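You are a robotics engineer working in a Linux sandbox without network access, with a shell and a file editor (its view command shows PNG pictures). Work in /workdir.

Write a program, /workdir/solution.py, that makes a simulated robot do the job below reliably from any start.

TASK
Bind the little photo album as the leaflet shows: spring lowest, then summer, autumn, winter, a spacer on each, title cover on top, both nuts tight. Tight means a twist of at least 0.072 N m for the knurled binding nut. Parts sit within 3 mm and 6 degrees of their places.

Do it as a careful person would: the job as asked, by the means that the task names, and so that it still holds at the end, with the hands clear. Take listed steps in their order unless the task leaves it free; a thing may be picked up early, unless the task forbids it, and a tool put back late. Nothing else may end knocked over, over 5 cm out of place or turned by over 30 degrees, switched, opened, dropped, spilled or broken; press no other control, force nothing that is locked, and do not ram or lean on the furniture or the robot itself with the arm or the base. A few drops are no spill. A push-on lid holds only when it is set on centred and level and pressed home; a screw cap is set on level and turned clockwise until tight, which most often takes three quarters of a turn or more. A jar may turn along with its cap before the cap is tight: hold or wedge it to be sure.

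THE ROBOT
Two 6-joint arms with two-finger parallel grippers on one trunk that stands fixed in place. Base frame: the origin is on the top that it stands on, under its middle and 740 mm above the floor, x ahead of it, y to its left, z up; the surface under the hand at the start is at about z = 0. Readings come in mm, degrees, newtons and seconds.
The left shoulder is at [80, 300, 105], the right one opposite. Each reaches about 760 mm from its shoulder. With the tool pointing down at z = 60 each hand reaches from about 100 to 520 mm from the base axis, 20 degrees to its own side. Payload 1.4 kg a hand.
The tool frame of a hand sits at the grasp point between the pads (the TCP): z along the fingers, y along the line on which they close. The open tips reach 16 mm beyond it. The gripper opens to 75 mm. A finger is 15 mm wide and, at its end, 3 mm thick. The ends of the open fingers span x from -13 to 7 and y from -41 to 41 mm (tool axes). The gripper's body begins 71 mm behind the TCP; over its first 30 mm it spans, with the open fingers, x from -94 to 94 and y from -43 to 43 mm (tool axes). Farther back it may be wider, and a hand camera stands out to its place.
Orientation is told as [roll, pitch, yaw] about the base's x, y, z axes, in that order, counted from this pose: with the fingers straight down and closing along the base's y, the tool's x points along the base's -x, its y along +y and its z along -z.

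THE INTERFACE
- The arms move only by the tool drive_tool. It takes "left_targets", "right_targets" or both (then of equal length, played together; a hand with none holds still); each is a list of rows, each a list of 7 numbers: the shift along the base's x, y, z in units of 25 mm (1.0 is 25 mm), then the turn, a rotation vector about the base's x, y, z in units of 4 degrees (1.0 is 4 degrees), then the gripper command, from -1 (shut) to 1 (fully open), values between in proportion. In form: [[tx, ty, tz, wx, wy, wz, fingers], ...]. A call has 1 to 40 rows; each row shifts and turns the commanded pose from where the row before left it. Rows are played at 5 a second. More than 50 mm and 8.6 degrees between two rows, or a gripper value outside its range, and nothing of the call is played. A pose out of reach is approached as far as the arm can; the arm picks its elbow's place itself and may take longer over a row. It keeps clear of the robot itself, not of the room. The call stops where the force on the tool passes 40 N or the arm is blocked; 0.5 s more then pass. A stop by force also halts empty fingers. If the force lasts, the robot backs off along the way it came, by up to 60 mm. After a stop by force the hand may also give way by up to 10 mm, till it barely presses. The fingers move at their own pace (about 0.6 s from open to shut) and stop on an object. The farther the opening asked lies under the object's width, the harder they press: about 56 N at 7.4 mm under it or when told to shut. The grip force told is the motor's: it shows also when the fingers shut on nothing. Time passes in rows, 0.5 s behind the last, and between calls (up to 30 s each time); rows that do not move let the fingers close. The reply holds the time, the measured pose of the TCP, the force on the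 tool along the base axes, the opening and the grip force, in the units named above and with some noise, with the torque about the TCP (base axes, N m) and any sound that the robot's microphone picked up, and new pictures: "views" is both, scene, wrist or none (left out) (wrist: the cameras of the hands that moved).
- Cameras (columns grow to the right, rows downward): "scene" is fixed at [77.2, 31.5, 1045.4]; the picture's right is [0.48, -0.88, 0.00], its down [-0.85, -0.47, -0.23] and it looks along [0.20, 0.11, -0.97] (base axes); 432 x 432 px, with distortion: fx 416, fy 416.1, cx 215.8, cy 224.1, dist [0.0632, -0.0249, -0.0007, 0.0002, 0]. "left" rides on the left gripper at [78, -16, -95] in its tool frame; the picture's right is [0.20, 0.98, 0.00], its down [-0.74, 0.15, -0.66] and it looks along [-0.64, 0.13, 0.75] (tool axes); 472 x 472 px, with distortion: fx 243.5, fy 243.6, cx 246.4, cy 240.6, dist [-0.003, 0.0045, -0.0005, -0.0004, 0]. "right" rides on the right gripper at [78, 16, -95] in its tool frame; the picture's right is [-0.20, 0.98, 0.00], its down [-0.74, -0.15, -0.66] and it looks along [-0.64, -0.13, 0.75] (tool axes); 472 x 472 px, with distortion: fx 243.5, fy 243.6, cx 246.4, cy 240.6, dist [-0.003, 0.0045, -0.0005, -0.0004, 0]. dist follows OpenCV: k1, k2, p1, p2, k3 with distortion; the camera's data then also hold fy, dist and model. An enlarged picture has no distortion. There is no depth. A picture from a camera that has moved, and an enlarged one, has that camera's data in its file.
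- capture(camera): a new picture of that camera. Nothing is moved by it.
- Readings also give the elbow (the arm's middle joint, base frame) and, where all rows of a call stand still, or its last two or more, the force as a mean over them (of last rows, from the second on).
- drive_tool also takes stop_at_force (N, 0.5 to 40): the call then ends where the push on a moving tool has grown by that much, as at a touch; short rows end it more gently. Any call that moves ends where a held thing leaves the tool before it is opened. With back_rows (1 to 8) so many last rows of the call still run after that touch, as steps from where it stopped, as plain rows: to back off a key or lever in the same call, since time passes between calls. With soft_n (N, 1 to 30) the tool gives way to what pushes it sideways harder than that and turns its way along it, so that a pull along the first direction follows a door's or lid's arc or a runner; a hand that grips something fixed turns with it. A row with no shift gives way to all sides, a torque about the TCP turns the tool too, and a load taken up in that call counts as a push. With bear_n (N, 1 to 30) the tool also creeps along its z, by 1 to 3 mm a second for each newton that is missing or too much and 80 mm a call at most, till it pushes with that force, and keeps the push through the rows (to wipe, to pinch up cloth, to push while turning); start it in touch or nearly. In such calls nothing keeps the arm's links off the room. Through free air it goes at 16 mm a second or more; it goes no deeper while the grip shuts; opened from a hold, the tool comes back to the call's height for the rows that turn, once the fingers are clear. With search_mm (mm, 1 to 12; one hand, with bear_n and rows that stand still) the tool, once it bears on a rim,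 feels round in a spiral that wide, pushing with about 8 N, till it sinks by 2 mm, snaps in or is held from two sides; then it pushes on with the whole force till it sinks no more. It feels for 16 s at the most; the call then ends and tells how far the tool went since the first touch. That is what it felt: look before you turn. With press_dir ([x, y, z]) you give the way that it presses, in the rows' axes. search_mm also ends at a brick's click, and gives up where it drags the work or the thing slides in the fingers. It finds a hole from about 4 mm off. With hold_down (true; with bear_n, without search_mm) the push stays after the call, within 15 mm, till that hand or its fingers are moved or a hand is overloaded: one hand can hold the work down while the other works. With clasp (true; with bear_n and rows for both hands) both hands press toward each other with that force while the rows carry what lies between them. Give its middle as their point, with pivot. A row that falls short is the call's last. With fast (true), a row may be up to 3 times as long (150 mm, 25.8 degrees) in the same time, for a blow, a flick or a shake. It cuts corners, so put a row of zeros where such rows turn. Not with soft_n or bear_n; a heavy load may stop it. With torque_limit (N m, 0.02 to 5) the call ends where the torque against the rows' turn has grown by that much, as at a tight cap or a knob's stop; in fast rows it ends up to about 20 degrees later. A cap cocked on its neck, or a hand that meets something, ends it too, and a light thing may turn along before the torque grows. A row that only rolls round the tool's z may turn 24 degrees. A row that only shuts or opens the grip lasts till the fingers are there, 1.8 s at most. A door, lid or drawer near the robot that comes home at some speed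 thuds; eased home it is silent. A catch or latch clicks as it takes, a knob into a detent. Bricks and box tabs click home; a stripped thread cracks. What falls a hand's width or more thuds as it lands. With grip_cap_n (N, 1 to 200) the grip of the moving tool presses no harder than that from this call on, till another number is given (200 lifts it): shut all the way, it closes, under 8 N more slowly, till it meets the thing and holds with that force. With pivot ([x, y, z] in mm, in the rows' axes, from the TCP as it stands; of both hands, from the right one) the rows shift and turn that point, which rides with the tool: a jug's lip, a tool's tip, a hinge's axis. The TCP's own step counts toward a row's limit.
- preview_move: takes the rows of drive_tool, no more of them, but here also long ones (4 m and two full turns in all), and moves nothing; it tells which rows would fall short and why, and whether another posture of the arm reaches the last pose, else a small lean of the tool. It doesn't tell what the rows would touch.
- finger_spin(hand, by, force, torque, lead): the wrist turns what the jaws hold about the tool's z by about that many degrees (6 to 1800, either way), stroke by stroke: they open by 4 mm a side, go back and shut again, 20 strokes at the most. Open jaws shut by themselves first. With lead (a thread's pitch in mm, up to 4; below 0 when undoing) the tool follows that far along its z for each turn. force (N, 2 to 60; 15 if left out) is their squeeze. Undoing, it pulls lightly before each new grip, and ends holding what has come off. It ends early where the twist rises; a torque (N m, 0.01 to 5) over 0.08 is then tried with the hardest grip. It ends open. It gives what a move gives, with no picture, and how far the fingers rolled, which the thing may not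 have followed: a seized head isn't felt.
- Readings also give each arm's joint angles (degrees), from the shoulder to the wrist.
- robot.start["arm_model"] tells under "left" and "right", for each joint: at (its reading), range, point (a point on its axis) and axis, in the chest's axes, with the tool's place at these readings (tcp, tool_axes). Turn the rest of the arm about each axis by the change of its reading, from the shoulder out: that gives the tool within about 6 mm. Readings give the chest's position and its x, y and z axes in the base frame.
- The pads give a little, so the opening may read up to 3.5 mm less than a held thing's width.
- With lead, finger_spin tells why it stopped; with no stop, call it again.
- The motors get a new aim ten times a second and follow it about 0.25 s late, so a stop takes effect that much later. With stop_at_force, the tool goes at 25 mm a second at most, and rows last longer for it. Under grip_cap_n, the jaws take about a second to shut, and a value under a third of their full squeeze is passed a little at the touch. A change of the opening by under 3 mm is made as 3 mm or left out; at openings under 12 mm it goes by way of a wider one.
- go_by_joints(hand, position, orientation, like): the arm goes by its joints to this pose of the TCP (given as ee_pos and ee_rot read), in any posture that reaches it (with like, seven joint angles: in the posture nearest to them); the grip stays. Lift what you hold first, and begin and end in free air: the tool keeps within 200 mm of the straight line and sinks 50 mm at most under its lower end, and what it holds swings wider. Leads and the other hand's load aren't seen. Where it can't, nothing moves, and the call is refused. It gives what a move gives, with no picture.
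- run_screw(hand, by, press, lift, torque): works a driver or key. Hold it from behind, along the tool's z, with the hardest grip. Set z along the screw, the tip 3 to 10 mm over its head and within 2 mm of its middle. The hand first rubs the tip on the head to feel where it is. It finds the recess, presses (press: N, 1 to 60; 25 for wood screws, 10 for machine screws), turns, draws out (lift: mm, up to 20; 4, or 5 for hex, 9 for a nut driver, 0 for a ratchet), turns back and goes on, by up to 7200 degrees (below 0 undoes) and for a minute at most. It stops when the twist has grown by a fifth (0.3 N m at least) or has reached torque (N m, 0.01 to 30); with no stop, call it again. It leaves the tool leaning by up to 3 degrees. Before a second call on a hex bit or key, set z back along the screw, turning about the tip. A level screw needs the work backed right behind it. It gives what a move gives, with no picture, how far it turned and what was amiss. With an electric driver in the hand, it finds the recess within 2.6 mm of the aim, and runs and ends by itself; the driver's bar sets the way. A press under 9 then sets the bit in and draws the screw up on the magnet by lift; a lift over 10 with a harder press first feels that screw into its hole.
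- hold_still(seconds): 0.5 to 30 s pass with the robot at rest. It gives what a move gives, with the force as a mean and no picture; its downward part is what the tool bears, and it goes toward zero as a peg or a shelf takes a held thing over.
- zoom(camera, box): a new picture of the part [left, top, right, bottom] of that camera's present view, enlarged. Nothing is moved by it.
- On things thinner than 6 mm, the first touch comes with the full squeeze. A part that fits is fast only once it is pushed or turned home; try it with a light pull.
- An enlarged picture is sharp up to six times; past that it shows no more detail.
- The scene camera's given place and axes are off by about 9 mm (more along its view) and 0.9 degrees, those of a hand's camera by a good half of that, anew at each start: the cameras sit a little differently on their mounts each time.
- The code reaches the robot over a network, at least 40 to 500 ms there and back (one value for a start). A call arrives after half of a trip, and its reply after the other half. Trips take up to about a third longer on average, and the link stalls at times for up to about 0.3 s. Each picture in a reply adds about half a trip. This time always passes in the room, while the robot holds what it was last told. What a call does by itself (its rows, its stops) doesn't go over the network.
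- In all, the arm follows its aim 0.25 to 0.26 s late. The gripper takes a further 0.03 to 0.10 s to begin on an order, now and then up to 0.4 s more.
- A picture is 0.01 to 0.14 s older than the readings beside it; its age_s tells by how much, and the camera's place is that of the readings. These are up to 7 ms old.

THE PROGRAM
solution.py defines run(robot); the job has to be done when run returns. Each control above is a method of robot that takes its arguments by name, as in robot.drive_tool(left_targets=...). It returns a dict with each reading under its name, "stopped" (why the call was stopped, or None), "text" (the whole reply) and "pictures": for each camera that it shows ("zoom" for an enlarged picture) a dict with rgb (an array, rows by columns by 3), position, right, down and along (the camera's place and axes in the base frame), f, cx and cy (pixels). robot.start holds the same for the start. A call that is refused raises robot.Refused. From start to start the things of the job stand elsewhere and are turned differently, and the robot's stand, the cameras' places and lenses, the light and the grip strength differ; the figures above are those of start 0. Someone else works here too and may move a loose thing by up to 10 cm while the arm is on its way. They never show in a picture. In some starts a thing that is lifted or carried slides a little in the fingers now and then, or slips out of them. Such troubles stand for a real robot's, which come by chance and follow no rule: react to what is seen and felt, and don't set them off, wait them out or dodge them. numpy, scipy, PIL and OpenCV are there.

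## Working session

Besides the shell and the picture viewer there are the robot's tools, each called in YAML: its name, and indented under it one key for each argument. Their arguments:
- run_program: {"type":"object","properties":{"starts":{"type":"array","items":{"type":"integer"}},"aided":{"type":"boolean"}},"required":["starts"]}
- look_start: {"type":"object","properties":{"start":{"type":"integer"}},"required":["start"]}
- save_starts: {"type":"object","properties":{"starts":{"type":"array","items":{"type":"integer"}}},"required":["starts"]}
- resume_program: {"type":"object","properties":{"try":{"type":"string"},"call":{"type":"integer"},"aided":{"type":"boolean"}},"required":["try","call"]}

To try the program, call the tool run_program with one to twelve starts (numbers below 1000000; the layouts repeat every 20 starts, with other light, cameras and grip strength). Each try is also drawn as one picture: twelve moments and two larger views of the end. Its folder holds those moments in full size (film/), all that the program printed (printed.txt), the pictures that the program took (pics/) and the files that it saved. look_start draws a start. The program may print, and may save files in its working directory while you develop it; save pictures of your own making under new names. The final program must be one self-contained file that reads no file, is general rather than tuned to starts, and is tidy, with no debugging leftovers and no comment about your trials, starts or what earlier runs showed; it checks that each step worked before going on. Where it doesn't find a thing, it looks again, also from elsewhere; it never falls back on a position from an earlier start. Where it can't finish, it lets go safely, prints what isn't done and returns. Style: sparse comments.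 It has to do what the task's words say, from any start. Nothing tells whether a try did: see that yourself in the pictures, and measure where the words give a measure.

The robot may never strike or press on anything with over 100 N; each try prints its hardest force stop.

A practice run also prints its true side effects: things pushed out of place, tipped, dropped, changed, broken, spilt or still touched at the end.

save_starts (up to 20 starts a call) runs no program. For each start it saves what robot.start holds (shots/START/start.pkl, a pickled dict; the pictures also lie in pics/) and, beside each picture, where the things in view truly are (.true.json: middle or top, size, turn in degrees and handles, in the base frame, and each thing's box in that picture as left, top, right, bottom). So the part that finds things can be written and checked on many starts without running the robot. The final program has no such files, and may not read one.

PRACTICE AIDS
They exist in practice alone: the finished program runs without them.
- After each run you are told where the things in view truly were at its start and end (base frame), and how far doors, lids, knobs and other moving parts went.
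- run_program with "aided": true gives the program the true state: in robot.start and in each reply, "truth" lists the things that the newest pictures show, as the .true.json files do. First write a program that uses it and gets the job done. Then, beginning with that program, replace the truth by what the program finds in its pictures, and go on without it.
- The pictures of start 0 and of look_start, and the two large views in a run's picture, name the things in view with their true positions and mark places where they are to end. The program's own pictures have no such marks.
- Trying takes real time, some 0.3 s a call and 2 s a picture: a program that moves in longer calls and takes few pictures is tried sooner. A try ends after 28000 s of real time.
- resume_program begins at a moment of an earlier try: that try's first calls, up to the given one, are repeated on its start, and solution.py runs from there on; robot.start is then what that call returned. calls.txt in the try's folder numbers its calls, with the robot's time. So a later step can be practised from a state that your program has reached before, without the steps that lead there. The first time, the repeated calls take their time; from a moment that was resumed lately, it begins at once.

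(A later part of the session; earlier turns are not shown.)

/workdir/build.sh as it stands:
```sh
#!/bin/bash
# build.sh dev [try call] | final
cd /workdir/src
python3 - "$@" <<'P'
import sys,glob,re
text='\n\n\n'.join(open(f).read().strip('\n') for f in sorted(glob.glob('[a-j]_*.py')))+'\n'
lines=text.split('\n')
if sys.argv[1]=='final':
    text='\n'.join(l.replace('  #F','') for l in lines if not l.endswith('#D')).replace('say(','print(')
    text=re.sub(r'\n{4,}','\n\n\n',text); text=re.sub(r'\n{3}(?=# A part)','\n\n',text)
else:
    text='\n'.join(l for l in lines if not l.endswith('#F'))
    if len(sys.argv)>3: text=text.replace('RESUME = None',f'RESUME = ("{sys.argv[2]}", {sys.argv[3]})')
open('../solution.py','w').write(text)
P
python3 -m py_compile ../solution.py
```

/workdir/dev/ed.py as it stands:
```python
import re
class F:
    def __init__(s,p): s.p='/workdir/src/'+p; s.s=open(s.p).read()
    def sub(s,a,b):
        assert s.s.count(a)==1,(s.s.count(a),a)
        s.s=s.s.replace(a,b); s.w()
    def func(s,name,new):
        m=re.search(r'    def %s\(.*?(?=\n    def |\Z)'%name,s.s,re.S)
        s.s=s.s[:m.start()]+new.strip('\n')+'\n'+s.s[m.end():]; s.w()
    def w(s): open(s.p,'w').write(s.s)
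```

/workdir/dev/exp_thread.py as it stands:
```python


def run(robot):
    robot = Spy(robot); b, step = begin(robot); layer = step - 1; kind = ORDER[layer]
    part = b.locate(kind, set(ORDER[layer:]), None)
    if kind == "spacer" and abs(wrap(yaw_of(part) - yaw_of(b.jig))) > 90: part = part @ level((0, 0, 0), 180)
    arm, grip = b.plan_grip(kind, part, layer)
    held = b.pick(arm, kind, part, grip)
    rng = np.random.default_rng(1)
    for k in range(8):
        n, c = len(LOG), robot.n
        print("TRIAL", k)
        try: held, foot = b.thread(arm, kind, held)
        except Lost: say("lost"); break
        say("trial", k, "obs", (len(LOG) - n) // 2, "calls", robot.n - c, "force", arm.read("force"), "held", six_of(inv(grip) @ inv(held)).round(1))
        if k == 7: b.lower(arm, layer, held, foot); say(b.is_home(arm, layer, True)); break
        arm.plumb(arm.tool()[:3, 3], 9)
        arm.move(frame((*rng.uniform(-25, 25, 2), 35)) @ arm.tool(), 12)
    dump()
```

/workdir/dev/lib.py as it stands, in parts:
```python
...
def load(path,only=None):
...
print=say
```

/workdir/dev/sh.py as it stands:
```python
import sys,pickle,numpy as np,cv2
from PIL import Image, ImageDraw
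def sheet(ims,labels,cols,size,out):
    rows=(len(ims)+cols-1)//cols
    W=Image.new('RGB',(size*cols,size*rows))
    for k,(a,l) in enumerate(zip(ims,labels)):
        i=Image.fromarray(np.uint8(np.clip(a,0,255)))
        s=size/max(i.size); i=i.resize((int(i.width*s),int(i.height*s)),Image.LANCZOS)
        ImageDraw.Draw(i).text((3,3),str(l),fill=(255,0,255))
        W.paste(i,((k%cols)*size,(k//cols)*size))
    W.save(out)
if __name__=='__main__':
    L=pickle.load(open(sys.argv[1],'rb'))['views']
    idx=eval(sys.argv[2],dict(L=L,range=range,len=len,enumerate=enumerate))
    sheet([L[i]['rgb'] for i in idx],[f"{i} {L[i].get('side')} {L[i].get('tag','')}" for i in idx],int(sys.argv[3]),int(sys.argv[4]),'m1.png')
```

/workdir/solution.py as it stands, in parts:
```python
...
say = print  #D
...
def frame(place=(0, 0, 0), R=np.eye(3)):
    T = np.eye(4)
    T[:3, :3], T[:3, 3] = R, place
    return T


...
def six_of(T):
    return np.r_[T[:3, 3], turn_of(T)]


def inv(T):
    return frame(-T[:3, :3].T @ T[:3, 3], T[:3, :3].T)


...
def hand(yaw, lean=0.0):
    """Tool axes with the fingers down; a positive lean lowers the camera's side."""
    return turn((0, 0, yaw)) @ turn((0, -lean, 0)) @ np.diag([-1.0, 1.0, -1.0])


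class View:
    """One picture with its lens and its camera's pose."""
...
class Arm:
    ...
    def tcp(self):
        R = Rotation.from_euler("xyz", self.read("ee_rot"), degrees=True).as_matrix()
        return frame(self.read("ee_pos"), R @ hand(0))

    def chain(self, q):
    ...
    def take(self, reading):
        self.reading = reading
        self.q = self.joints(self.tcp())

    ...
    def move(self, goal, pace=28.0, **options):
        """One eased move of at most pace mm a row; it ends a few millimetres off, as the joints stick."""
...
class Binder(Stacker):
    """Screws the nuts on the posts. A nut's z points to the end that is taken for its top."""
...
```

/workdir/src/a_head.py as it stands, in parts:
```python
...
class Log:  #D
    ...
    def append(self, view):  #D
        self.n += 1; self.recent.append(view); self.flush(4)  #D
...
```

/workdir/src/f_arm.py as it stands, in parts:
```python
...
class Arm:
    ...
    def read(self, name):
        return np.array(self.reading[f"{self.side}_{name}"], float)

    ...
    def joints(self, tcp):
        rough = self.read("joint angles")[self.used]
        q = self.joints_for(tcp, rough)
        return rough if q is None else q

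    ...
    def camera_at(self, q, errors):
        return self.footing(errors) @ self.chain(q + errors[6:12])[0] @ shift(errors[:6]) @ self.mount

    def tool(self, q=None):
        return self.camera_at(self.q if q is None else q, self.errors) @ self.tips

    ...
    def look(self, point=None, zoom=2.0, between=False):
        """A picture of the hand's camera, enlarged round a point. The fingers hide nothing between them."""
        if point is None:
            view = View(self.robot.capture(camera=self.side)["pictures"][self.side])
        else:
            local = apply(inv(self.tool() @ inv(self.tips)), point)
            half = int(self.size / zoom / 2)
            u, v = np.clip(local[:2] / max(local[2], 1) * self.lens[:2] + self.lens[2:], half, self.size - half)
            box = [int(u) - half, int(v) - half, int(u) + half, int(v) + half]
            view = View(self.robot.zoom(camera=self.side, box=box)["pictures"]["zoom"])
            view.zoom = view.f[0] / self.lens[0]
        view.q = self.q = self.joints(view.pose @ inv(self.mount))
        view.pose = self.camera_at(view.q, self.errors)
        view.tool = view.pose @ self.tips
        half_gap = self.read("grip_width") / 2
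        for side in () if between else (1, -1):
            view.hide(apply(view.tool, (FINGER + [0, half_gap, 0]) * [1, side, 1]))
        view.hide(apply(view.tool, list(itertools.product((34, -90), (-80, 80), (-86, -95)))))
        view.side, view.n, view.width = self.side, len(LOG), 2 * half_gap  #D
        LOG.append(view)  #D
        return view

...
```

```bash
cd /workdir; grep -v "in hand\|   jig\|detour" runs/037_start56/trace.txt | cut -c1-110 | sed -n '12,400p' | awk '/TRIAL 2/{f=1} f' | head -190
```

```text
TRIAL 2
   offset [-1.32  1.06 60.74  0.34 -0.1  -0.03] [-2.   2.1 -1.3]
      settle [-1.29  1.11 11.73] [ 0.    0.   -0.03]
      settle [-0.49 -1.13  4.65] [-0.06  0.06  0.02]
      settle [-0.54 -0.42  0.44] [0.04 0.06 0.02]
      settle [-0.44 -0.42  0.34] [0.04 0.06 0.02]
   offset [-1.01  0.89 48.64  0.5  -0.05 -0.01] [-0.2  0.2  0.5]
      step -1.25 [304.58 -97.17  41.57] [-0.6  0.7  0.7]
      step -1.25 [305.85 -96.48  40.02] [ 0.4 -1.2  0.7]
      step -1.25 [305.34 -96.56  39.41] [ 1.2 -0.7  1.7]
      step -1.25 [305.65 -96.46  39.32] [ 1.8 -2.8  2.5]
      step -1.25 [305.28 -96.73  39.39] [ 0.9 -1.8  2.9]
      step -1.25 [305.48 -96.63  39.29] [ 1.2 -2.2  3.5]
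      step -1.25 [305.21 -96.9   39.26] [ 1.5 -1.5  3. ]
      step -1.25 [305.42 -96.8   39.26] [ 0.3 -1.7  4. ]
      step -0.25 [305.54 -96.75  39.31] [ 0.9 -1.3  3.5]
      step -0.25 [305.48 -96.72  39.29] [ 0.7 -1.   3.8]
      step -0.25 [305.4  -96.74  39.32] [ 0.5 -1.5  3.5]
      step -0.25 [305.15 -96.83  39.32] [-0.1 -1.6  3.4]
      step -0.25 [305.55 -96.63  39.32] [ 1.8 -2.9  3.1]
      step -0.25 [305.28 -96.68  39.37] [ 1.4 -0.6  3.6]
   offset [ 0.26  1.23 44.97 -1.45 -1.11  0.06] [ 1.4 -0.6  3.6]
      step -0.25 [305.28 -96.68  39.37] [ 1.3 -2.3  3.5]
      step -0.25 [304.47 -97.21  39.31] [ 1.5 -1.5  3.1]
      step -0.25 [304.37 -97.11  39.31] [ 1.6 -1.2  3.2]
      step -0.25 [304.37 -97.11  39.31] [ 2.1 -1.6  3.5]
      step -0.25 [304.37 -97.11  39.31] [ 1.5 -1.5  3.6]
      step -0.25 [304.58 -97.01  39.21] [ 1.2 -2.1  3.8]
   offset [ 0.1   1.43 45.03 -1.64 -1.19  0.07] [ 1.2 -2.1  3.8]
      step -0.25 [304.48 -97.01  39.21] [ 0.7 -1.1  3.2]
      step -0.25 [303.95 -97.21  39.3 ] [ 0.5 -1.4  2.9]
   offset [ 0.04  1.48 45.05 -1.68 -1.18  0.07] [ 0.5 -1.4  2.9]
      step -0.25 [304.05 -97.21  39.3 ] [-0.5  0.1  2.3]
      step -0.25 [303.54 -97.4   39.29] [ 0.4 -0.3  2.9]
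   offset [-0.03  1.42 45.04 -1.67 -1.14  0.09] [ 0.4 -0.3  2.9]
      step 2.5 [303.65 -97.3   39.4 ] [-0.8  0.7  0.9]
      step 2.5 [302.41 -95.7   39.32] [0.1 0.2 0.7]
      step 2.5 [300.35 -92.46  39.43] [-1.6  0.7 -0.3]
      step 2.5 [299.62 -90.21  40.31] [-0.7  2.4  0.4]
      step 2.5 [300.37 -91.13  41.97] [-1.   1.   0.4]
      step 2.5 [300.96 -91.4   43.9 ] [-1.1  2.3 -1.2]
   offset [-3.56  6.57 49.24  0.18  0.01  0.05] [-1.1  2.3 -1.2]
      settle [-3.39  6.66  0.23] [-0.   -0.    0.05]
      settle [ 0.11 -0.37  0.79] [-0.04  0.08  0.06]
      settle [ 0.11 -0.37  0.89] [-0.04  0.08  0.06]
      settle [ 0.11 -0.37  0.69] [-0.04  0.08  0.06]
   offset [-0.57  1.99 47.75  0.34  0.1   0.06] [ 0.3 -0.6  0.9]
      settle [-0.51  2.   -1.25] [ 0.   -0.    0.06]
      settle [-0.24 -0.43 -1.09] [-0.03  0.08  0.03]
      settle [ 0.39 -0.45 -0.47] [-0.03 -0.01  0.07]
      settle [ 0.39 -0.35 -0.47] [-0.03 -0.01  0.07]
   offset [-0.33  1.49 47.75  0.44  0.13  0.05] [0.  1.1 0.1]
      step -1.25 [303.42 -97.19  42.37] [-0.1  1.1 -0.8]
      step -1.25 [304.05 -96.8   42.58] [-0.9  0.7 -0.6]
      step -1.25 [303.55 -96.95  40.58] [-0.4  0.4 -0.6]
      step -1.25 [303.97 -96.56  39.41] [ 1.3 -0.9  0.9]
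      step -1.25 [303.97 -96.66  39.3 ] [ 1.6 -1.9  1.5]
      step -1.25 [303.97 -96.66  39.3 ] [ 0.7 -1.4  1.7]
      step -1.25 [303.68 -96.98  39.22] [ 1.3 -1.   1.9]
      step -1.25 [303.91 -96.98  39.14] [ 2.2 -1.8  2.7]
      step -2 [303.95 -97.05  39.11] [ 1.8 -1.9  3.1]
      step -2 [303.84 -97.15  39.11] [ 2.2 -2.9  4.8]
      step -0.25 [303.87 -97.35  39.2 ] [1.2 0.  3.8]
      step -0.25 [303.61 -97.47  39.23] [0.1 0.2 2.7]
      step -0.25 [303.53 -97.59  39.16] [ 1.1 -0.8  4.5]
      step -0.25 [303.53 -97.59  39.16] [ 1.4 -1.9  3.2]
      step -0.25 [303.64 -97.56  39.23] [ 0.2 -1.3  4. ]
      step -0.25 [304.1  -97.29  39.17] [ 0.3 -1.1  3.4]
   offset [-0.32  1.02 44.9  -1.14 -0.88  0.07] [ 0.3 -1.1  3.4]
      step -0.25 [303.9  -97.39  39.17] [-0.3 -1.1  2.7]
   offset [-0.35  1.   44.9  -1.14 -0.88  0.08] [-0.3 -1.1  2.7]
      step -0.25 [303.87 -97.49  39.16] [-0.8  0.7  2.4]
   offset [-0.32  0.96 44.9  -1.09 -0.84  0.05] [-0.8  0.7  2.4]
      step -0.25 [303.87 -97.57  39.14] [-0.8  1.8  2.5]
   offset [-0.26  0.86 44.89 -1.01 -0.79  0.03] [-0.8  1.8  2.5]
      step 2.5 [303.56 -97.14  39.21] [-1.8  2.2  1.5]
      step 2.5 [302.21 -94.99  39.7 ] [-1.3  2.8 -0.1]
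      step 2.5 [302.07 -94.38  39.3 ] [-1.8  1.7 -0.5]
      step 2.5 [302.84 -95.08  39.77] [-0.9  1.7 -0.1]
      step 2.5 [303.51 -95.74  42.85] [-1.5  1.6 -0.9]
   offset [-1.34  2.63 48.21  0.3   0.02  0.02] [-1.5  1.6 -0.9]
      settle [-1.27  2.66 -0.8 ] [-0.   -0.    0.02]
      settle [-0.44 -1.    0.31] [-0.11 -0.01  0.03]
      settle [ 0.38 -0.79  0.2 ] [-0.   -0.02  0.04]
      settle [ 0.26 -0.58 -0.1 ] [0.   0.07 0.  ]
   offset [-0.24  1.12 47.99  0.42  0.04  0.03] [0.1 1.1 0. ]
      step -1.25 [304.46 -97.52  41.9 ] [-0.6  1.   0. ]
      step -1.25 [304.2  -96.66  40.5 ] [0.6 0.5 0.3]
      step -1.25 [304.51 -96.44  39.3 ] [ 0.6 -1.3  1.6]
      step -1.25 [304.51 -96.54  39.2 ] [0.4 0.  1.2]
      step -1.25 [304.53 -96.57  39.13] [ 1.4 -1.   2.5]
      step -1.25 [304.74 -96.59  39.15] [ 2.1 -1.8  4.1]
      step -0.25 [304.47 -96.74  39.2 ] [ 1.3 -0.9  2.1]
      step -0.25 [304.38 -96.76  39.22] [ 0.8 -1.3  1.3]
      step -0.25 [304.28 -96.86  39.12] [ 1.2 -1.5  3.1]
      step -0.25 [304.2  -97.31  39.27] [ 0.9 -1.4  3.3]
      step -0.25 [304.22 -97.26  39.32] [ 0.5 -2.   2.6]
      step -0.25 [304.35 -97.2   39.27] [ 1.7 -0.7  2.2]
   offset [-0.26  1.32 44.87 -0.63 -0.63  0.04] [ 1.7 -0.7  2.2]
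      step -0.25 [304.25 -97.2   39.27] [0.4 0.2 2.5]
   offset [-0.26  1.26 44.84 -0.68 -0.71  0.04] [0.4 0.2 2.5]
      step -0.25 [304.24 -97.3   39.27] [-0.4  1.7  1.4]
      step -0.25 [304.34 -97.3   39.27] [0.2 0.7 0.5]
      step -0.25 [303.83 -97.6   39.26] [-1.2  1.2  1. ]
   offset [-0.24  1.2  44.86 -0.65 -0.64  0.02] [-1.2  1.2  1. ]
      step -0.25 [303.9  -97.68  39.23] [-1.7  1.6  0.4]
      step -0.25 [303.61 -97.57  39.13] [0.1 0.6 1. ]
   offset [-0.25  1.06 44.78 -0.51 -0.59 -0.  ] [0.1 0.6 1. ]
      step 2.5 [303.58 -97.62  39.18] [-0.8  2.3 -0.3]
      step 2.5 [303.68 -97.43  39.38] [ 1.1 -0.7  0.4]
      step 2.5 [303.49 -97.02  39.49] [ 0.3 -0.3 -1.5]
      step 2.5 [301.45 -93.18  39.62] [ 0.1 -0.2 -0.2]
      step 2.5 [301.21 -92.9   42.59] [-0.2  1.2 -1.2]
      step 2.5 [302.48 -94.97  47.13] [-1.6  1.5 -0.1]
   offset [-1.82  3.56 52.54  0.48  0.08 -0.01] [-1.6  1.5 -0.1]
      settle [-1.72  3.61  3.53] [-0.    0.   -0.01]
      settle [-1.1   0.61  0.65] [ 0.12  0.17 -0.01]
      settle [ 0.12 -0.01  0.07] [0.11 0.08 0.03]
   offset [-0.49  1.37 48.9   0.63  0.14 -0.02] [-0.5  0.  -0.3]
      settle [-0.46  1.38 -0.11] [-0.    0.   -0.02]
      settle [-0.04 -1.43  0.89] [-0.15  0.   -0.09]
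      settle [ 0.51 -1.04  0.71] [-0.16 -0.09  0.05]
      settle [-0.39  0.93 -2.65] [0.16 0.18 0.05]
   offset [-1.01  2.07 46.56  0.85  0.26 -0.02] [-0.9  1.8 -2. ]
      settle [-0.96  2.09 -2.45] [-0.    0.   -0.02]
      settle [ 1.12 -2.27  3.28] [-0.49 -0.22 -0.01]
      settle [-0.05 -0.47  0.39] [ 0.02 -0.15 -0.04]
   offset [ 0.32  1.54 48.75  1.    0.08  0.04] [-0.6  1.   0.6]
      step -1.25 [303.95 -97.13  43.5 ] [-0.4  0.7 -0.1]
      step -1.25 [304.28 -97.34  42.23] [ 0.7 -0.1  0.7]
      step -1.25 [303.38 -95.99  39.57] [ 1.2 -0.2  0.8]
      step -1.25 [303.38 -95.99  39.57] [ 0.9 -1.2  2.1]
      step -1.25 [303.17 -96.18  39.46] [-0.1 -0.3  0.9]
      step -1.25 [303.59 -97.14  39.31] [-0.3  0.2  2. ]
      step -1.25 [303.69 -97.15  39.31] [ 1.5 -0.8  3. ]
      step -1.25 [303.69 -97.15  39.31] [ 1.2 -1.1  2. ]
      step -2 [304.03 -96.99  39.16] [ 1.4 -0.7  4.1]
      step -0.25 [303.54 -97.29  39.16] [1.3 0.5 2.7]
      step -0.25 [303.55 -97.36  39.23] [ 1.8 -0.3  2.9]
      step -0.25 [303.5  -97.33  39.3 ] [ 1.2 -0.3  3.7]
      step -0.25 [303.51 -97.33  39.21] [ 1.4 -1.7  3.5]
      step -0.25 [303.54 -97.38  39.26] [ 1.2 -1.   3.3]
      step -0.25 [303.45 -97.4   39.28] [ 1.2 -1.5  3.5]
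   offset [ 0.01  1.25 44.86 -0.26 -0.76  0.05] [ 1.2 -1.5  3.5]
      step -0.25 [303.25 -97.7   39.28] [ 1.7 -1.3  2.9]
      step -0.25 [303.25 -97.7   39.28] [ 1.1 -1.5  3. ]
      step -0.25 [303.15 -97.7   39.28] [ 2.1 -0.9  4.2]
      step -0.25 [303.04 -97.8   39.28] [ 1.5 -1.7  3.8]
   offset [-0.24  1.15 44.82 -0.28 -0.75  0.09] [ 1.5 -1.7  3.8]
      step -0.25 [302.84 -97.89  39.27] [0.8 0.4 4. ]
   offset [-0.33  1.16 44.86 -0.23 -0.76  0.15] [0.8 0.4 4. ]
      step -0.25 [302.73 -97.99  39.17] [0.5 2.2 2. ]
   offset [-0.39  1.08 44.89 -0.23 -0.7   0.15] [0.5 2.2 2. ]
      step 2.5 [302.83 -98.    39.37] [-1.5  1.8  0.9]
      step 2.5 [302.13 -97.04  39.53] [-1.1  2.9 -0.7]
      step 2.5 [300.59 -94.58  39.72] [-2.   2.6 -1. ]
      step 2.5 [301.24 -95.68  41.06] [-1.9  1.3 -0.2]
      step 2.5 [301.48 -96.51  43.43] [-0.6  0.9 -0.7]
   offset [-1.89  2.31 48.42  0.83 -0.15  0.05] [-0.6  0.9 -0.7]
      settle [-1.82  2.36 -0.59] [-0.   -0.    0.05]
      settle [-0.6  -0.51 -0.51] [0.06 0.12 0.01]
      settle [-0.6  -0.51 -0.51] [0.06 0.12 0.01]
      settle [-0.27 -0.01 -0.5 ] [0.05 0.12 0.11]
   offset [-1.4   1.33 48.13  1.05  0.03  0.05] [ 0.8  1.9 -0.4]
      settle [-1.37  1.37 -0.87] [ 0.05 -0.    0.05]
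      settle [ 0.42 -1.07  1.1 ] [-0.07  0.02  0.05]
      settle [ 0.31 -1.47  0.89] [-0.07  0.02  0.05]
      settle [ 0.04 -0.17 -1.04] [0.13 0.1  0.12]
   offset [-1.16  0.93 47.03  1.19  0.1   0.04] [ 0.6 -0.2  0.6]
      step -1.25 [303.47 -97.14  41.96] [-1.2  1.2 -0.5]
      step -1.25 [303.91 -96.09  40.56] [ 0.7 -0.7  1.1]
      step -1.25 [303.81 -96.28  39.66] [ 0.  -0.6  1.6]
      step -1.25 [303.91 -96.37  39.26] [-0.6 -0.2 -0.2]
      step -1.25 [304.32 -96.28  39.26] [-0.8 -0.7  0. ]
      step -1.25 [304.63 -96.54  39.41] [-0.3 -1.4  1.9]
      step -1.25 [304.73 -96.54  39.41] [ 1.7 -2.5  2.7]
      step -1.25 [304.75 -96.66  39.33] [ 0.  -0.8  2.6]
      step -2 [304.57 -96.81  39.28] [ 1.  -1.2  3.4]
      step -0.25 [304.56 -96.91  39.28] [ 1.8 -1.9  5. ]
      step -0.25 [304.71 -96.88  39.35] [ 0.2 -1.5  4.1]
      step -0.25 [304.84 -96.8   39.28] [-0.3 -0.6  2.8]
      step -0.25 [304.9  -96.7   39.39] [ 1.3 -2.3  3.4]
      step -0.25 [304.9  -96.7   39.39] [ 0.4 -1.6  3.5]
      step -0.25 [304.63 -96.87  39.36] [ 1.7 -1.6  2.9]
USAGE 12 s 121 MB
```

```bash
cd /workdir; grep -n -A14 "offset \[-1.82  3.56" runs/037_start56/trace.txt | cut -c1-130;  grep -n -A14 "offset \[-3.56  6.57" runs/037_start56/trace.txt | cut -c1-130; cd dev; cat > q1.py <<'P'
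from lib import *
V,d=load('/workdir/runs/037_start56/log.pkl')
import re
T=open('/workdir/runs/037_start56/trace.txt').read()
for m in list(re.finditer(r'jig (\d+) .*\n   offset (.*)',T))[16:46]:
    v=V[int(m.group(1))]; print(m.group(1),v.q,v.tool[:3,3],m.group(2)[:42])
P
python3 q1.py
```

```text
320:   offset [-1.82  3.56 52.54  0.48  0.08 -0.01] [-1.6  1.5 -0.1]
321-      settle [-1.72  3.61  3.53] [-0.    0.   -0.01]
322-      settle [-1.1   0.61  0.65] [ 0.12  0.17 -0.01]
323-      settle [ 0.12 -0.01  0.07] [0.11 0.08 0.03]
324-   in hand 76 ([0.97, 1.0, 0.66], 0.14) [-0.02 -0.05 -0.05 -0.02 -0.03  0.01]
325-   jig 77 ([161, 144], [65, 46], 0.97, 0.1) [ 0.3   0.21 -0.18 -0.01  0.    0.03]
326-   offset [-0.49  1.37 48.9   0.63  0.14 -0.02] [-0.5  0.  -0.3]
327-      settle [-0.46  1.38 -0.11] [-0.    0.   -0.02]
328-      settle [-0.04 -1.43  0.89] [-0.15  0.   -0.09]
329-      settle [ 0.51 -1.04  0.71] [-0.16 -0.09  0.05]
330-      settle [-0.39  0.93 -2.65] [0.16 0.18 0.05]
331-   in hand 78 ([0.98, 0.99, 0.73], 0.15) [ 0.   -0.12 -0.1  -0.03 -0.02 -0.01]
332-   jig 79 ([157, 141], [63, 48], 0.98, 0.1) [ 0.28 -0.02  0.04 -0.03 -0.    0.05]
333-   offset [-1.01  2.07 46.56  0.85  0.26 -0.02] [-0.9  1.8 -2. ]
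334-      settle [-0.96  2.09 -2.45] [-0.    0.   -0.02]
221:   offset [-3.56  6.57 49.24  0.18  0.01  0.05] [-1.1  2.3 -1.2]
222-      settle [-3.39  6.66  0.23] [-0.   -0.    0.05]
223-      settle [ 0.11 -0.37  0.79] [-0.04  0.08  0.06]
224-      settle [ 0.11 -0.37  0.89] [-0.04  0.08  0.06]
225-      settle [ 0.11 -0.37  0.69] [-0.04  0.08  0.06]
226-   in hand 50 ([0.97, 0.98, 0.67], 0.12) [-0.02  0.19  0.13  0.04  0.01  0.02]
227-   jig 51 ([155, 137], [66, 46], 0.98, 0.1) [-0.09 -0.14  0.27 -0.03  0.01  0.01]
228-   offset [-0.57  1.99 47.75  0.34  0.1   0.06] [ 0.3 -0.6  0.9]
229-      settle [-0.51  2.   -1.25] [ 0.   -0.    0.06]
230-      settle [-0.24 -0.43 -1.09] [-0.03  0.08  0.03]
231-      settle [ 0.39 -0.45 -0.47] [-0.03 -0.01  0.07]
232-      settle [ 0.39 -0.35 -0.47] [-0.03 -0.01  0.07]
233-   in hand 52 ([0.98, 1.0, 0.68], 0.16) [ 0.01 -0.03 -0.02 -0.01 -0.03 -0.01]
234-   jig 53 ([157, 140], [65, 46], 0.98, 0.1) [-0.12  0.19  0.13 -0.01 -0.01 -0.01]
235-   offset [-0.33  1.49 47.75  0.44  0.13  0.05] [0.  1.1 0.1]
37 [ 56.53  36.21  68.44  58.39  77.16 -33.14] [303.54 -95.29  54.69] [-1.32  1.06 60.74  0.34 -0.1  -0.03] [-2.
39 [ 56.5   36.56  70.58  56.02  77.17 -33.13] [304.04 -95.21  42.65] [-1.01  0.89 48.64  0.5  -0.05 -0.01] [-0.
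41 [ 56.34  34.4   75.4   51.26  77.   -33.21] [304.98 -94.96  38.68] [ 0.26  1.23 44.97 -1.45 -1.11  0.06] [ 1.
43 [ 56.41  34.08  75.92  50.8   76.99 -33.2 ] [304.28 -95.13  38.87] [ 0.1   1.43 45.03 -1.64 -1.19  0.07] [ 1.
45 [ 56.5   34.03  76.02  50.71  76.99 -33.17] [303.67 -95.49  38.85] [ 0.04  1.48 45.05 -1.68 -1.18  0.07] [ 0.
47 [ 56.56  34.02  76.05  50.72  77.01 -33.13] [303.1  -95.53  38.76] [-0.03  1.42 45.04 -1.67 -1.14  0.09] [ 0.
49 [ 56.47  34.73  73.46  54.78  77.02 -33.15] [300.46 -89.93  43.17] [-3.56  6.57 49.24  0.18  0.01  0.05] [-1.
51 [ 56.49  36.32  71.18  55.59  77.   -33.11] [303.25 -94.88  41.82] [-0.57  1.99 47.75  0.34  0.1   0.06] [ 0.
53 [ 56.51  36.53  70.78  55.9   77.01 -33.12] [303.34 -95.15  41.98] [-0.33  1.49 47.75  0.44  0.13  0.05] [0. 
55 [ 56.55  34.74  74.8   51.82  77.06 -33.05] [303.52 -95.8   38.61] [-0.32  1.02 44.9  -1.14 -0.88  0.07] [ 0.
57 [ 56.57  34.75  74.79  51.83  77.06 -33.05] [303.38 -95.9   38.6 ] [-0.35  1.   44.9  -1.14 -0.88  0.08] [-0.
59 [ 56.59  34.84  74.64  51.95  77.06 -33.04] [303.32 -96.04  38.58] [-0.32  0.96 44.9  -1.09 -0.84  0.05] [-0.
61 [ 56.58  34.9   74.54  52.09  77.07 -33.07] [303.34 -95.83  38.5 ] [-0.26  0.86 44.89 -1.01 -0.79  0.03] [-0.
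63 [ 56.46  35.99  71.64  55.4   77.05 -33.14] [303.14 -93.81  42.22] [-1.34  2.63 48.21  0.3   0.02  0.02] [-1.
65 [ 56.47  36.55  70.74  55.82  77.09 -33.15] [304.18 -95.33  42.13] [-0.24  1.12 47.99  0.42  0.04  0.03] [0.1
67 [ 56.52  35.16  74.01  52.67  77.11 -33.1 ] [303.68 -95.27  38.67] [-0.26  1.32 44.87 -0.63 -0.63  0.04] [ 1.
69 [ 56.54  35.16  74.    52.67  77.11 -33.09] [303.55 -95.37  38.67] [-0.26  1.26 44.84 -0.68 -0.71  0.04] [0.4
71 [ 56.61  35.21  73.94  52.71  77.12 -33.08] [303.12 -95.76  38.63] [-0.24  1.2  44.86 -0.65 -0.64  0.02] [-1.
73 [ 56.63  35.41  73.52  53.1   77.12 -33.1 ] [303.03 -95.89  38.9 ] [-0.25  1.06 44.78 -0.51 -0.59 -0.  ] [0.1
75 [ 56.55  35.71  71.04  56.33  77.12 -33.12] [302.01 -93.27  46.73] [-1.82  3.56 52.54  0.48  0.08 -0.01] [-1.
77 [ 56.53  36.63  70.37  56.27  77.13 -33.14] [303.6  -95.23  42.97] [-0.49  1.37 48.9   0.63  0.14 -0.02] [-0.
79 [ 56.51  36.75  70.63  56.15  77.15 -33.11] [303.35 -94.37  40.78] [-1.01  2.07 46.56  0.85  0.26 -0.02] [-0.
81 [ 56.6   36.95  69.84  56.74  77.38 -33.11] [303.83 -95.18  42.78] [ 0.32  1.54 48.75  1.    0.08  0.04] [-0.
83 [ 56.76  35.5   73.34  53.25  77.44 -33.  ] [302.97 -96.01  38.89] [ 0.01  1.25 44.86 -0.26 -0.76  0.05] [ 1.
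85 [ 56.82  35.45  73.44  53.18  77.46 -32.92] [302.51 -96.1   38.79] [-0.24  1.15 44.82 -0.28 -0.75  0.09] [ 1.
87 [ 56.86  35.46  73.46  53.14  77.52 -32.83] [302.36 -96.25  38.65] [-0.33  1.16 44.86 -0.23 -0.76  0.15] [0.8
89 [ 56.88  35.5   73.41  53.14  77.53 -32.82] [302.34 -96.46  38.55] [-0.39  1.08 44.89 -0.23 -0.7   0.15] [0.5
91 [ 56.87  36.26  71.03  55.96  77.52 -32.88] [301.32 -94.83  42.61] [-1.89  2.31 48.42  0.83 -0.15  0.05] [-0.
93 [ 56.83  36.76  70.28  56.42  77.52 -32.88] [302.16 -95.51  42.23] [-1.4   1.33 48.13  1.05  0.03  0.05] [ 0.
95 [ 56.71  37.05  69.99  56.58  77.51 -32.92] [303.22 -95.32  41.26] [-1.16  0.93 47.03  1.19  0.1   0.04] [ 0.
```

```bash
cd /workdir; ./build.sh dev; cat >> solution.py <<'P'


def run(robot):
    b = Binder(robot)
    for arm in b.arms:
        say(arm.side, "start", six_of(arm.mount), arm.read("ee_pos"), arm.read("ee_rot"))
        def show(tag):
            for r in (robot.capture(camera=arm.side), robot.zoom(camera=arm.side, box=[100, 100, 336, 336])):
                pic = list(r["pictures"].values())[0]
                has = f"{arm.side}_ee_pos" in r
                if has: arm.take(r)
                say("  ", tag, has, six_of(inv(arm.mount) @ inv(arm.tcp()) @ View(pic).pose), six_of(inv(arm.tcp()) @ arm.chain(arm.read("joint angles")[arm.used])[0]))
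        show("still")
        arm.take(robot.hold_still(seconds=1)); show("held")
        s = np.sign(arm.base[1])
        for p, yaw, lean in (((300, s * 150, 120), -s * 60, 10), ((300, s * -50, 120), -s * 90, 22), ((270, s * 300, 150), 0, 15)):
            arm.move(frame(p, hand(yaw, lean)), 20); show(str(p))
P
```

```text
(no output)
```

run_program:
  starts: [56,42]

```text
start 56: the program ran to its end; ended at 43 s after 28 calls; force stops 0; side effects: none; picture: runs/038_start56/film.png
truly, at the start (base frame, mm): green album page middle [342.0, -415.0, 20.0], turned -90.0 degrees; spacer strip middle [417.0, -83.0, 19.0], turned -90.0 degrees; yellow album page middle [403.0, 99.0, 20.0], turned -97.0 degrees; spacer strip middle [417.0, -141.0, 19.0], turned -90.0 degrees; orange album page middle [429.0, -415.0, 20.0], turned -90.0 degrees; spacer strip middle [417.0, -199.0, 19.0], turned -90.0 degrees; blue album page middle [317.0, 109.0, 20.0], turned -97.0 degrees; spacer strip middle [417.0, -257.0, 19.0], turned -90.0 degrees; title cover middle [231.0, 119.0, 19.0], turned -97.0 degrees; knurled binding nut middle [282.0, -509.0, 6.0], turned 2.0 degrees; knurled binding nut middle [233.0, -385.0, 15.0], turned -165.0 degrees; blue craft board middle [317.0, 109.0, 9.0], turned -97.0 degrees; blue craft board middle [342.0, -415.0, 9.0], turned -90.0 degrees; blue craft board middle [342.0, -170.0, 9.0], turned -90.0 degrees; back cover middle [302.0, -170.0, 26.0], turned -90.0 degrees; leaflet middle [607.0, -170.0, 133.0], turned -90.0 degrees
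truly, at the end (base frame, mm): green album page middle [342.0, -415.0, 20.0], turned -90.0 degrees; spacer strip middle [417.0, -83.0, 19.0], turned -90.0 degrees; yellow album page middle [403.0, 99.0, 20.0], turned -97.0 degrees; spacer strip middle [417.0, -141.0, 19.0], turned -90.0 degrees; orange album page middle [429.0, -415.0, 20.0], turned -90.0 degrees; spacer strip middle [417.0, -199.0, 19.0], turned -90.0 degrees; blue album page middle [317.0, 109.0, 20.0], turned -97.0 degrees; spacer strip middle [417.0, -257.0, 19.0], turned -90.0 degrees; title cover middle [231.0, 119.0, 19.0], turned -97.0 degrees; knurled binding nut middle [282.0, -509.0, 6.0], turned 2.0 degrees; knurled binding nut middle [233.0, -385.0, 15.0], turned -165.0 degrees; back cover middle [302.0, -170.0, 26.0], turned -90.0 degrees; blue craft board middle [342.0, -415.0, 9.0], turned -90.0 degrees; blue craft board middle [342.0, -170.0, 9.0], turned -90.0 degrees; blue craft board middle [317.0, 109.0, 9.0], turned -97.0 degrees; leaflet middle [607.0, -170.0, 133.0], turned -90.0 degrees
left start [ 77.4  -15.14 -94.53 -34.4  -27.98  74.74] [387.6 220.8 132. ] [0.1 1.5 0. ]
   still False [ 0.08  0.09  0.08  0.    0.02 -0.03] [ 0.29  0.41  0.52 -0.04  0.11 -0.  ]
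   still False [ 0.08  0.09  0.08  0.    0.02 -0.03] [ 0.29  0.41  0.52 -0.04  0.11 -0.  ]
   held False [-0.12  0.06  0.05  0.    0.02 -0.03] [ 0.29  0.21  0.52 -0.04  0.11 -0.  ]
   held False [-0.12  0.06  0.05  0.    0.02 -0.03] [ 0.29  0.21  0.52 -0.04  0.11 -0.  ]
   (300, np.float64(150.0), 120) False [ 0.2  -0.88 -0.51  0.02  0.05 -0.02] [ 0.25 -0.38  0.31  0.08  0.01  0.02]
   (300, np.float64(150.0), 120) False [ 0.2  -0.88 -0.51  0.02  0.05 -0.02] [ 0.25 -0.38  0.31  0.08  0.01  0.02]
   (300, np.float64(-50.0), 120) False [-0.26 -1.29 -1.01  0.03 -0.    0.03] [ 0.04 -0.61  0.2   0.05 -0.05  0.02]
   (300, np.float64(-50.0), 120) False [-0.26 -1.29 -1.01  0.03 -0.    0.03] [ 0.04 -0.61  0.2   0.05 -0.05  0.02]
   (270, np.float64(300.0), 150) False [ 0.12 -0.46  0.03 -0.05 -0.01 -0.06] [ 0.17  0.29 -0.12 -0.03 -0.1  -0.1 ]
   (270, np.float64(300.0), 150) False [ 0.12 -0.46  0.03 -0.05 -0.01 -0.06] [ 0.17  0.29 -0.12 -0.03 -0.1  -0.1 ]
right start [ 76.89  15.86 -93.79 -29.54 -36.26  96.84] [ 201.7 -623.5  117. ] [-0.9  0.2 -0.2]
   still False [-0.12 -0.06 -0.05 -0.   -0.04  0.  ] [ 0.2  -0.45 -0.14  0.15 -0.    0.01]
   still False [-0.12 -0.06 -0.05 -0.   -0.04  0.  ] [ 0.2  -0.45 -0.14  0.15 -0.    0.01]
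   held False [ 0.02  0.07  0.06 -0.   -0.03  0.  ] [ 0.   -0.35 -0.15  0.15 -0.    0.01]
   held False [ 0.02  0.07  0.06 -0.   -0.03  0.  ] [ 0.   -0.35 -0.15  0.15 -0.    0.01]
   (300, np.float64(-150.0), 120) False [-0.28 -0.35 -0.22 -0.02 -0.07 -0.02] [-0.24  0.27  0.1   0.02 -0.01 -0.04]
   (300, np.float64(-150.0), 120) False [-0.28 -0.35 -0.22 -0.02 -0.07 -0.02] [-0.24  0.27  0.1   0.02 -0.01 -0.04]
   (300, np.float64(50.0), 120) False [-1.02 -0.69 -1.01 -0.02 -0.01 -0.05] [-0.06  0.17 -0.11 -0.03 -0.   -0.08]
   (300, np.float64(50.0), 120) False [-1.02 -0.69 -1.01 -0.02 -0.   -0.05] [-0.06  0.17 -0.11 -0.03 -0.   -0.08]
   (270, np.float64(-300.0), 150) False [-0.08 -0.51  0.05 -0.03  0.05  0.04] [ 0.38  0.06  0.13 -0.05 -0.   -0.  ]
   (270, np.float64(-300.0), 150) False [-0.08 -0.51  0.05 -0.03  0.04  0.05] [ 0.38  0.06  0.13 -0.05 -0.   -0.  ]

start 42: the program ran to its end; ended at 49 s after 29 calls; force stops 0; side effects: none; picture: runs/038_start42/film.png
truly, at the start (base frame, mm): green album page middle [341.0, -417.0, 20.0], turned -92.0 degrees; spacer strip middle [417.0, -83.0, 19.0], turned -90.0 degrees; yellow album page middle [411.0, 123.0, 20.0], turned -86.0 degrees; spacer strip middle [417.0, -141.0, 19.0], turned -90.0 degrees; orange album page middle [428.0, -421.0, 20.0], turned -92.0 degrees; spacer strip middle [417.0, -199.0, 19.0], turned -90.0 degrees; blue album page middle [324.0, 117.0, 20.0], turned -86.0 degrees; spacer strip middle [417.0, -257.0, 19.0], turned -90.0 degrees; title cover middle [238.0, 111.0, 19.0], turned -86.0 degrees; knurled binding nut middle [288.0, -513.0, 6.0], turned -5.0 degrees; knurled binding nut middle [257.0, -469.0, 15.0], turned -58.0 degrees; blue craft board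 middle [324.0, 117.0, 9.0], turned -86.0 degrees; blue craft board middle [341.0, -417.0, 9.0], turned -92.0 degrees; blue craft board middle [342.0, -170.0, 9.0], turned -90.0 degrees; back cover middle [302.0, -170.0, 26.0], turned -90.0 degrees; leaflet middle [607.0, -170.0, 133.0], turned -90.0 degrees
truly, at the end (base frame, mm): green album page middle [341.0, -417.0, 20.0], turned -92.0 degrees; spacer strip middle [417.0, -83.0, 19.0], turned -90.0 degrees; yellow album page middle [411.0, 123.0, 20.0], turned -86.0 degrees; spacer strip middle [417.0, -141.0, 19.0], turned -90.0 degrees; orange album page middle [428.0, -421.0, 20.0], turned -92.0 degrees; spacer strip middle [417.0, -199.0, 19.0], turned -90.0 degrees; blue album page middle [324.0, 117.0, 20.0], turned -86.0 degrees; spacer strip middle [417.0, -257.0, 19.0], turned -90.0 degrees; title cover middle [238.0, 111.0, 19.0], turned -86.0 degrees; knurled binding nut middle [288.0, -513.0, 6.0], turned -5.0 degrees; knurled binding nut middle [257.0, -469.0, 15.0], turned -58.0 degrees; back cover middle [302.0, -170.0, 26.0], turned -90.0 degrees; blue craft board middle [341.0, -417.0, 9.0], turned -92.0 degrees; blue craft board middle [342.0, -170.0, 9.0], turned -90.0 degrees; blue craft board middle [324.0, 117.0, 9.0], turned -86.0 degrees; leaflet middle [607.0, -170.0, 133.0], turned -90.0 degrees
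left start [ 78.03 -15.07 -94.38 -34.35 -27.89  74.66] [387.8 220.5 122.4] [ 0.1  1.3 -0.1]
   still False [ 0.18  0.11  0.09 -0.    0.02 -0.02] [ 0.05 -0.07  0.14  0.03  0.02 -0.01]
   still False [ 0.18  0.11  0.09 -0.    0.02 -0.02] [ 0.05 -0.07  0.14  0.03  0.02 -0.01]
   held False [ 0.14  0.    0.   -0.   -0.05  0.06] [ 0.01  0.31  0.14  0.03  0.02 -0.01]
   held False [ 0.14  0.    0.   -0.   -0.05  0.06] [ 0.01  0.31  0.14  0.03  0.02 -0.01]
   (300, np.float64(150.0), 120) False [-0.49 -0.62 -0.71 -0.02 -0.06  0.04] [-0.   -0.07  0.17  0.07  0.01  0.02]
   (300, np.float64(150.0), 120) False [-0.49 -0.62 -0.71 -0.02 -0.06  0.04] [-0.   -0.07  0.17  0.07  0.01  0.02]
   (300, np.float64(-50.0), 120) False [-1.39 -0.69 -0.99 -0.01 -0.    0.02] [ 0.29 -0.04 -0.03 -0.06  0.05 -0.07]
   (300, np.float64(-50.0), 120) False [-1.39 -0.69 -0.99 -0.01 -0.    0.02] [ 0.29 -0.04 -0.03 -0.06  0.05 -0.07]
   (270, np.float64(300.0), 150) False [-0.23 -0.12 -0.21 -0.02 -0.02  0.1 ] [-0.05 -0.07  0.01 -0.05  0.01  0.1 ]
   (270, np.float64(300.0), 150) False [-0.23 -0.12 -0.21 -0.02 -0.02  0.1 ] [-0.05 -0.07  0.01 -0.05  0.01  0.1 ]
right start [ 77.33  16.43 -94.2  -29.54 -36.14  96.79] [ 197.  -626.6  117.2] [-1.2  0.2 -0.3]
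   still False [-0.12 -0.06 -0.05  0.   -0.03 -0.01] [ 0.2  -0.09 -0.08 -0.02  0.04  0.  ]
   still False [-0.12 -0.06 -0.05  0.   -0.03 -0.01] [ 0.2  -0.09 -0.08 -0.02  0.04  0.  ]
   held False [ 0.    0.   -0.    0.   -0.03 -0.01] [ 0.1   0.01 -0.08 -0.02  0.04  0.  ]
   held False [ 0.    0.   -0.    0.   -0.03 -0.01] [ 0.1   0.01 -0.08 -0.02  0.04  0.  ]
   (300, np.float64(-150.0), 120) False [-0.67 -0.13  0.02 -0.07 -0.01  0.05] [-0.48  0.03 -0.19 -0.02 -0.1  -0.07]
   (300, np.float64(-150.0), 120) False [-0.67 -0.13  0.02 -0.07 -0.    0.05] [-0.48  0.03 -0.19 -0.02 -0.1  -0.07]
   (300, np.float64(50.0), 120) False [-0.89 -0.2  -0.33 -0.1  -0.04 -0.01] [ 0.12  0.03 -0.   -0.01  0.05 -0.02]
   (300, np.float64(50.0), 120) False [-0.89 -0.2  -0.33 -0.1  -0.04 -0.01] [ 0.12  0.03 -0.   -0.01  0.05 -0.02]
   (270, np.float64(-300.0), 150) False [-0.13 -0.03 -0.24 -0.01 -0.01  0.04] [ 0.19  0.06 -0.2  -0.06 -0.   -0.1 ]
   (270, np.float64(-300.0), 150) False [-0.13 -0.03 -0.24 -0.01 -0.01  0.04] [ 0.19  0.06 -0.2  -0.06 -0.   -0.1 ]
```

```bash
cd /workdir/dev; python3 - <<'P'
from ed import F
f=F('f_arm.py')
f.sub('''        view.q = self.q = self.joints(view.pose @ inv(self.mount))
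        view.pose = self.camera_at(view.q, self.errors)
''','''        view.q, view.pose = self.q, self.camera_at(self.q, self.errors)
''')
P
cd ..; ./build.sh dev 031_start56 864; cat dev/exp_thread.py >> solution.py
```

```text
(no output)
```

resume_program:
  try: "031_start56"
  call: 864

```text
start 56: the program ran to its end; ended at 1425 s after 208 calls; force stops 0; side effects: vane was changed; picture: runs/039_start56/film.png
truly, at the start (base frame, mm): green album page middle [342.0, -415.0, 20.0], turned -90.0 degrees; spacer strip middle [417.0, -83.0, 19.0], turned -90.0 degrees; yellow album page middle [403.0, 99.0, 20.0], turned -97.0 degrees; spacer strip middle [417.0, -141.0, 19.0], turned -90.0 degrees; orange album page middle [429.0, -415.0, 20.0], turned -90.0 degrees; spacer strip middle [417.0, -199.0, 19.0], turned -90.0 degrees; blue album page middle [317.0, 109.0, 20.0], turned -97.0 degrees; spacer strip middle [417.0, -257.0, 19.0], turned -90.0 degrees; title cover middle [231.0, 119.0, 19.0], turned -97.0 degrees; knurled binding nut middle [282.0, -509.0, 6.0], turned 2.0 degrees; knurled binding nut middle [233.0, -385.0, 15.0], turned -165.0 degrees; blue craft board middle [317.0, 109.0, 9.0], turned -97.0 degrees; blue craft board middle [342.0, -415.0, 9.0], turned -90.0 degrees; blue craft board middle [342.0, -170.0, 9.0], turned -90.0 degrees; back cover middle [302.0, -170.0, 26.0], turned -90.0 degrees; leaflet middle [607.0, -170.0, 133.0], turned -90.0 degrees
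truly, at the end (base frame, mm): green album page middle [303.0, -170.0, 14.0], turned -90.0 degrees; spacer strip middle [302.0, -107.0, 15.0], turned -90.0 degrees; yellow album page middle [302.0, -169.0, 19.0], turned -90.0 degrees; spacer strip middle [302.0, -107.0, 20.0], turned -90.0 degrees; orange album page middle [302.0, -170.0, 24.0], turned -90.0 degrees; spacer strip middle [302.0, -107.0, 25.0], turned -90.0 degrees; blue album page middle [301.0, -169.0, 29.0], turned -90.0 degrees; spacer strip middle [302.0, -107.0, 30.0], turned -90.0 degrees; title cover middle [302.0, -169.0, 33.0], turned -90.0 degrees; knurled binding nut middle [282.0, -509.0, 6.0], turned 2.0 degrees; knurled binding nut middle [233.0, -385.0, 15.0], turned -165.0 degrees; back cover middle [302.0, -169.0, 26.0], turned -90.0 degrees; blue craft board middle [342.0, -170.0, 9.0], turned -90.0 degrees; blue craft board middle [317.0, 109.0, 9.0], turned -97.0 degrees; blue craft board middle [342.0, -415.0, 9.0], turned -90.0 degrees; leaflet middle [607.0, -170.0, 133.0], turned -90.0 degrees
trial 0 obs 3 calls 18 force [ 0.6 -1.6  0.8] held [ 0.2 -0.4  0.1 -0.2  0.3 -0.2]
trial 1 obs 3 calls 18 force [ 0.2 -0.8  0.3] held [ 0.2 -0.4  0.  -0.2  0.3 -0.2]
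trial 2 obs 3 calls 18 force [ 0.9 -1.8  0.9] held [ 0.1 -0.4  0.2 -0.2  0.2 -0.2]
trial 3 obs 3 calls 18 force [ 0.  -0.4  1.1] held [ 0.1 -0.4  0.2 -0.2  0.1 -0.2]
trial 4 obs 3 calls 19 force [ 1.4 -0.5  0.1] held [ 0.1 -0.4  0.1 -0.2  0.1 -0.2]
trial 5 obs 3 calls 18 force [-1.1 -0.3  1.4] held [ 0.1 -0.4  0.3 -0.2  0.  -0.2]
trial 6 obs 3 calls 19 force [-0.3 -0.6  0.6] held [ 0.1 -0.4  0.2 -0.2 -0.  -0.2]
trial 7 obs 3 calls 18 force [ 0.8 -0.5  1.4] held [ 0.1 -0.4  0.1 -0.2 -0.  -0.2]
True
```

```bash
cd /workdir; grep -B9 -A1 LOST runs/031_start41/trace.txt runs/031_start55/trace.txt runs/031_start49/trace.txt | cut -c18-150; cat runs/031_start*/trace.txt | grep "in hand" | python3 -c "
import sys,re,numpy as np
S=[]
for l in sys.stdin:
    m=re.search(r'\(\[([\d., ]+)\], ([\d.]+)\) \[',l)
    if m and len(m.group(1).split(','))in(2,3) and l.count('[')==2 and l.rstrip().endswith(']'):
        v=[float(x) for x in m.group(1).split(',')]; S.append(np.prod(v)**(1/len(v)))
print(len(S),np.percentile(S,[0,1,2,5,10,25,50]))"
```

```text
trace.txt-   jig 41 ([114, 122], [40, 13], 0.99, 0.07) [ 0.12 -0.16  0.1  -0.01 -0.01 -0.03]
trace.txt-   offset [-1.61 -0.17 47.09 -0.53  0.29  0.  ] [-0.5 -1.5 -0.4]
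trace.txt-      settle [-1.61 -0.18 -0.61] [0. 0. 0.]
trace.txt-      settle [0.98 1.02 1.65] [ 0.29 -0.26 -0.08]
trace.txt-      settle [0.77 0.5  1.44] [ 0.18 -0.18 -0.17]
trace.txt-      settle [ 0.05 -0.15  0.43] [ 0.07 -0.09 -0.16]
trace.txt-   in hand 42 ([0.95, 1.0, 0.13], 0.07) [-0.09  1.3   0.01  0.12 -0.36  0.06]
trace.txt-   in hand 42 ([0.95, 1.0, 0.13], 0.08) [-0.09  1.31  0.01  0.12 -0.37  0.05]
trace.txt-   in hand 42 ([0.95, 1.0, 0.13], 0.08) [-0.09  1.31  0.    0.11 -0.36  0.05]
trace.txt:LOST spring [304.88 -22.8   43.86]
trace.txt-      settle [ 0.53 -0.88 12.71] [ 0.19 -0.    0.01]

trace.txt-      settle [-0.82 -0.53 -0.07] [ 0.05 -0.07  0.2 ]
trace.txt-      settle [-0.39  0.1   0.02] [ 0.15 -0.17  0.24]
trace.txt-   refit 109 ([0.73, 1.0, 1.0], 0.1) [ 0.8   1.06  0.04 -0.09 -0.01  0.21]
trace.txt-   grip error [ 0.06 -0.69  0.04  0.12 -0.1  -0.02]
trace.txt-   width 55.6 15.4
trace.txt-   in hand 110 ([0.62, 1.0, 0.73], 0.1) [-0.82 -0.8  -0.42 -0.04  0.01 -0.34]
trace.txt-   in hand 111 ([0.56, 0.87, 0.52], 0.12) [ 0.04  0.08  0.06  0.11 -0.03  0.01]
trace.txt-   in hand 111 ([0.56, 0.87, 0.54], 0.12) [ 0.04  0.08  0.06  0.09 -0.03  0.  ]
trace.txt-   in hand 111 ([0.57, 0.85, 0.55], 0.1) [ 0.05  0.05  0.04  0.08 -0.04 -0.  ]
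trace.txt:LOST winter [ 308.45 -115.56   53.62]
trace.txt-      settle [-1.29  0.6  11.96] [ 0.1  -0.08  0.23]

trace.txt-   in hand 122 ([0.92, 1.0], 0.1) [0.   0.03 0.11 0.47 0.16 0.14]
trace.txt-   jig 123 ([153, 139], [53, 12], 0.98, 0.09) [-0.12  0.28  0.01  0.    0.01  0.02]
trace.txt-   offset [ 0.17  0.79 40.34 -0.39 -0.59  0.08] [ 0.  -0.3  0.4]
trace.txt-   jig 124 ([178, 176], [54, 34], 0.99, 0.09) [ 0.06  0.46  0.5   0.2  -0.04  0.01]
trace.txt-   seated 125 ([1.0, 0.9], 0.11) [ 0.26  0.48  0.33 -0.21 -0.07  0.42]
trace.txt-   height 0.3271563267291455
trace.txt-STATE 361 7
trace.txt-plan winter right (-90, 8, 60, np.float64(4.542954420815391))
trace.txt-   refit 126 ([0.66, 0.0, 0.28], 0.07) [-0.02  4.67 11.15 -1.44 -0.02  1.  ]
trace.txt:LOST winter [327.41 -39.79  27.  ]
trace.txt-   found winter 128 [  6.77 246.66  18.24   0.16   0.18   5.5 ] 3.39 ([1.0, 1.0, 0.96], 0.08)
715 [0.49799195 0.66799973 0.73404175 0.78095524 0.80234722 0.84679299
 0.89253078]
```

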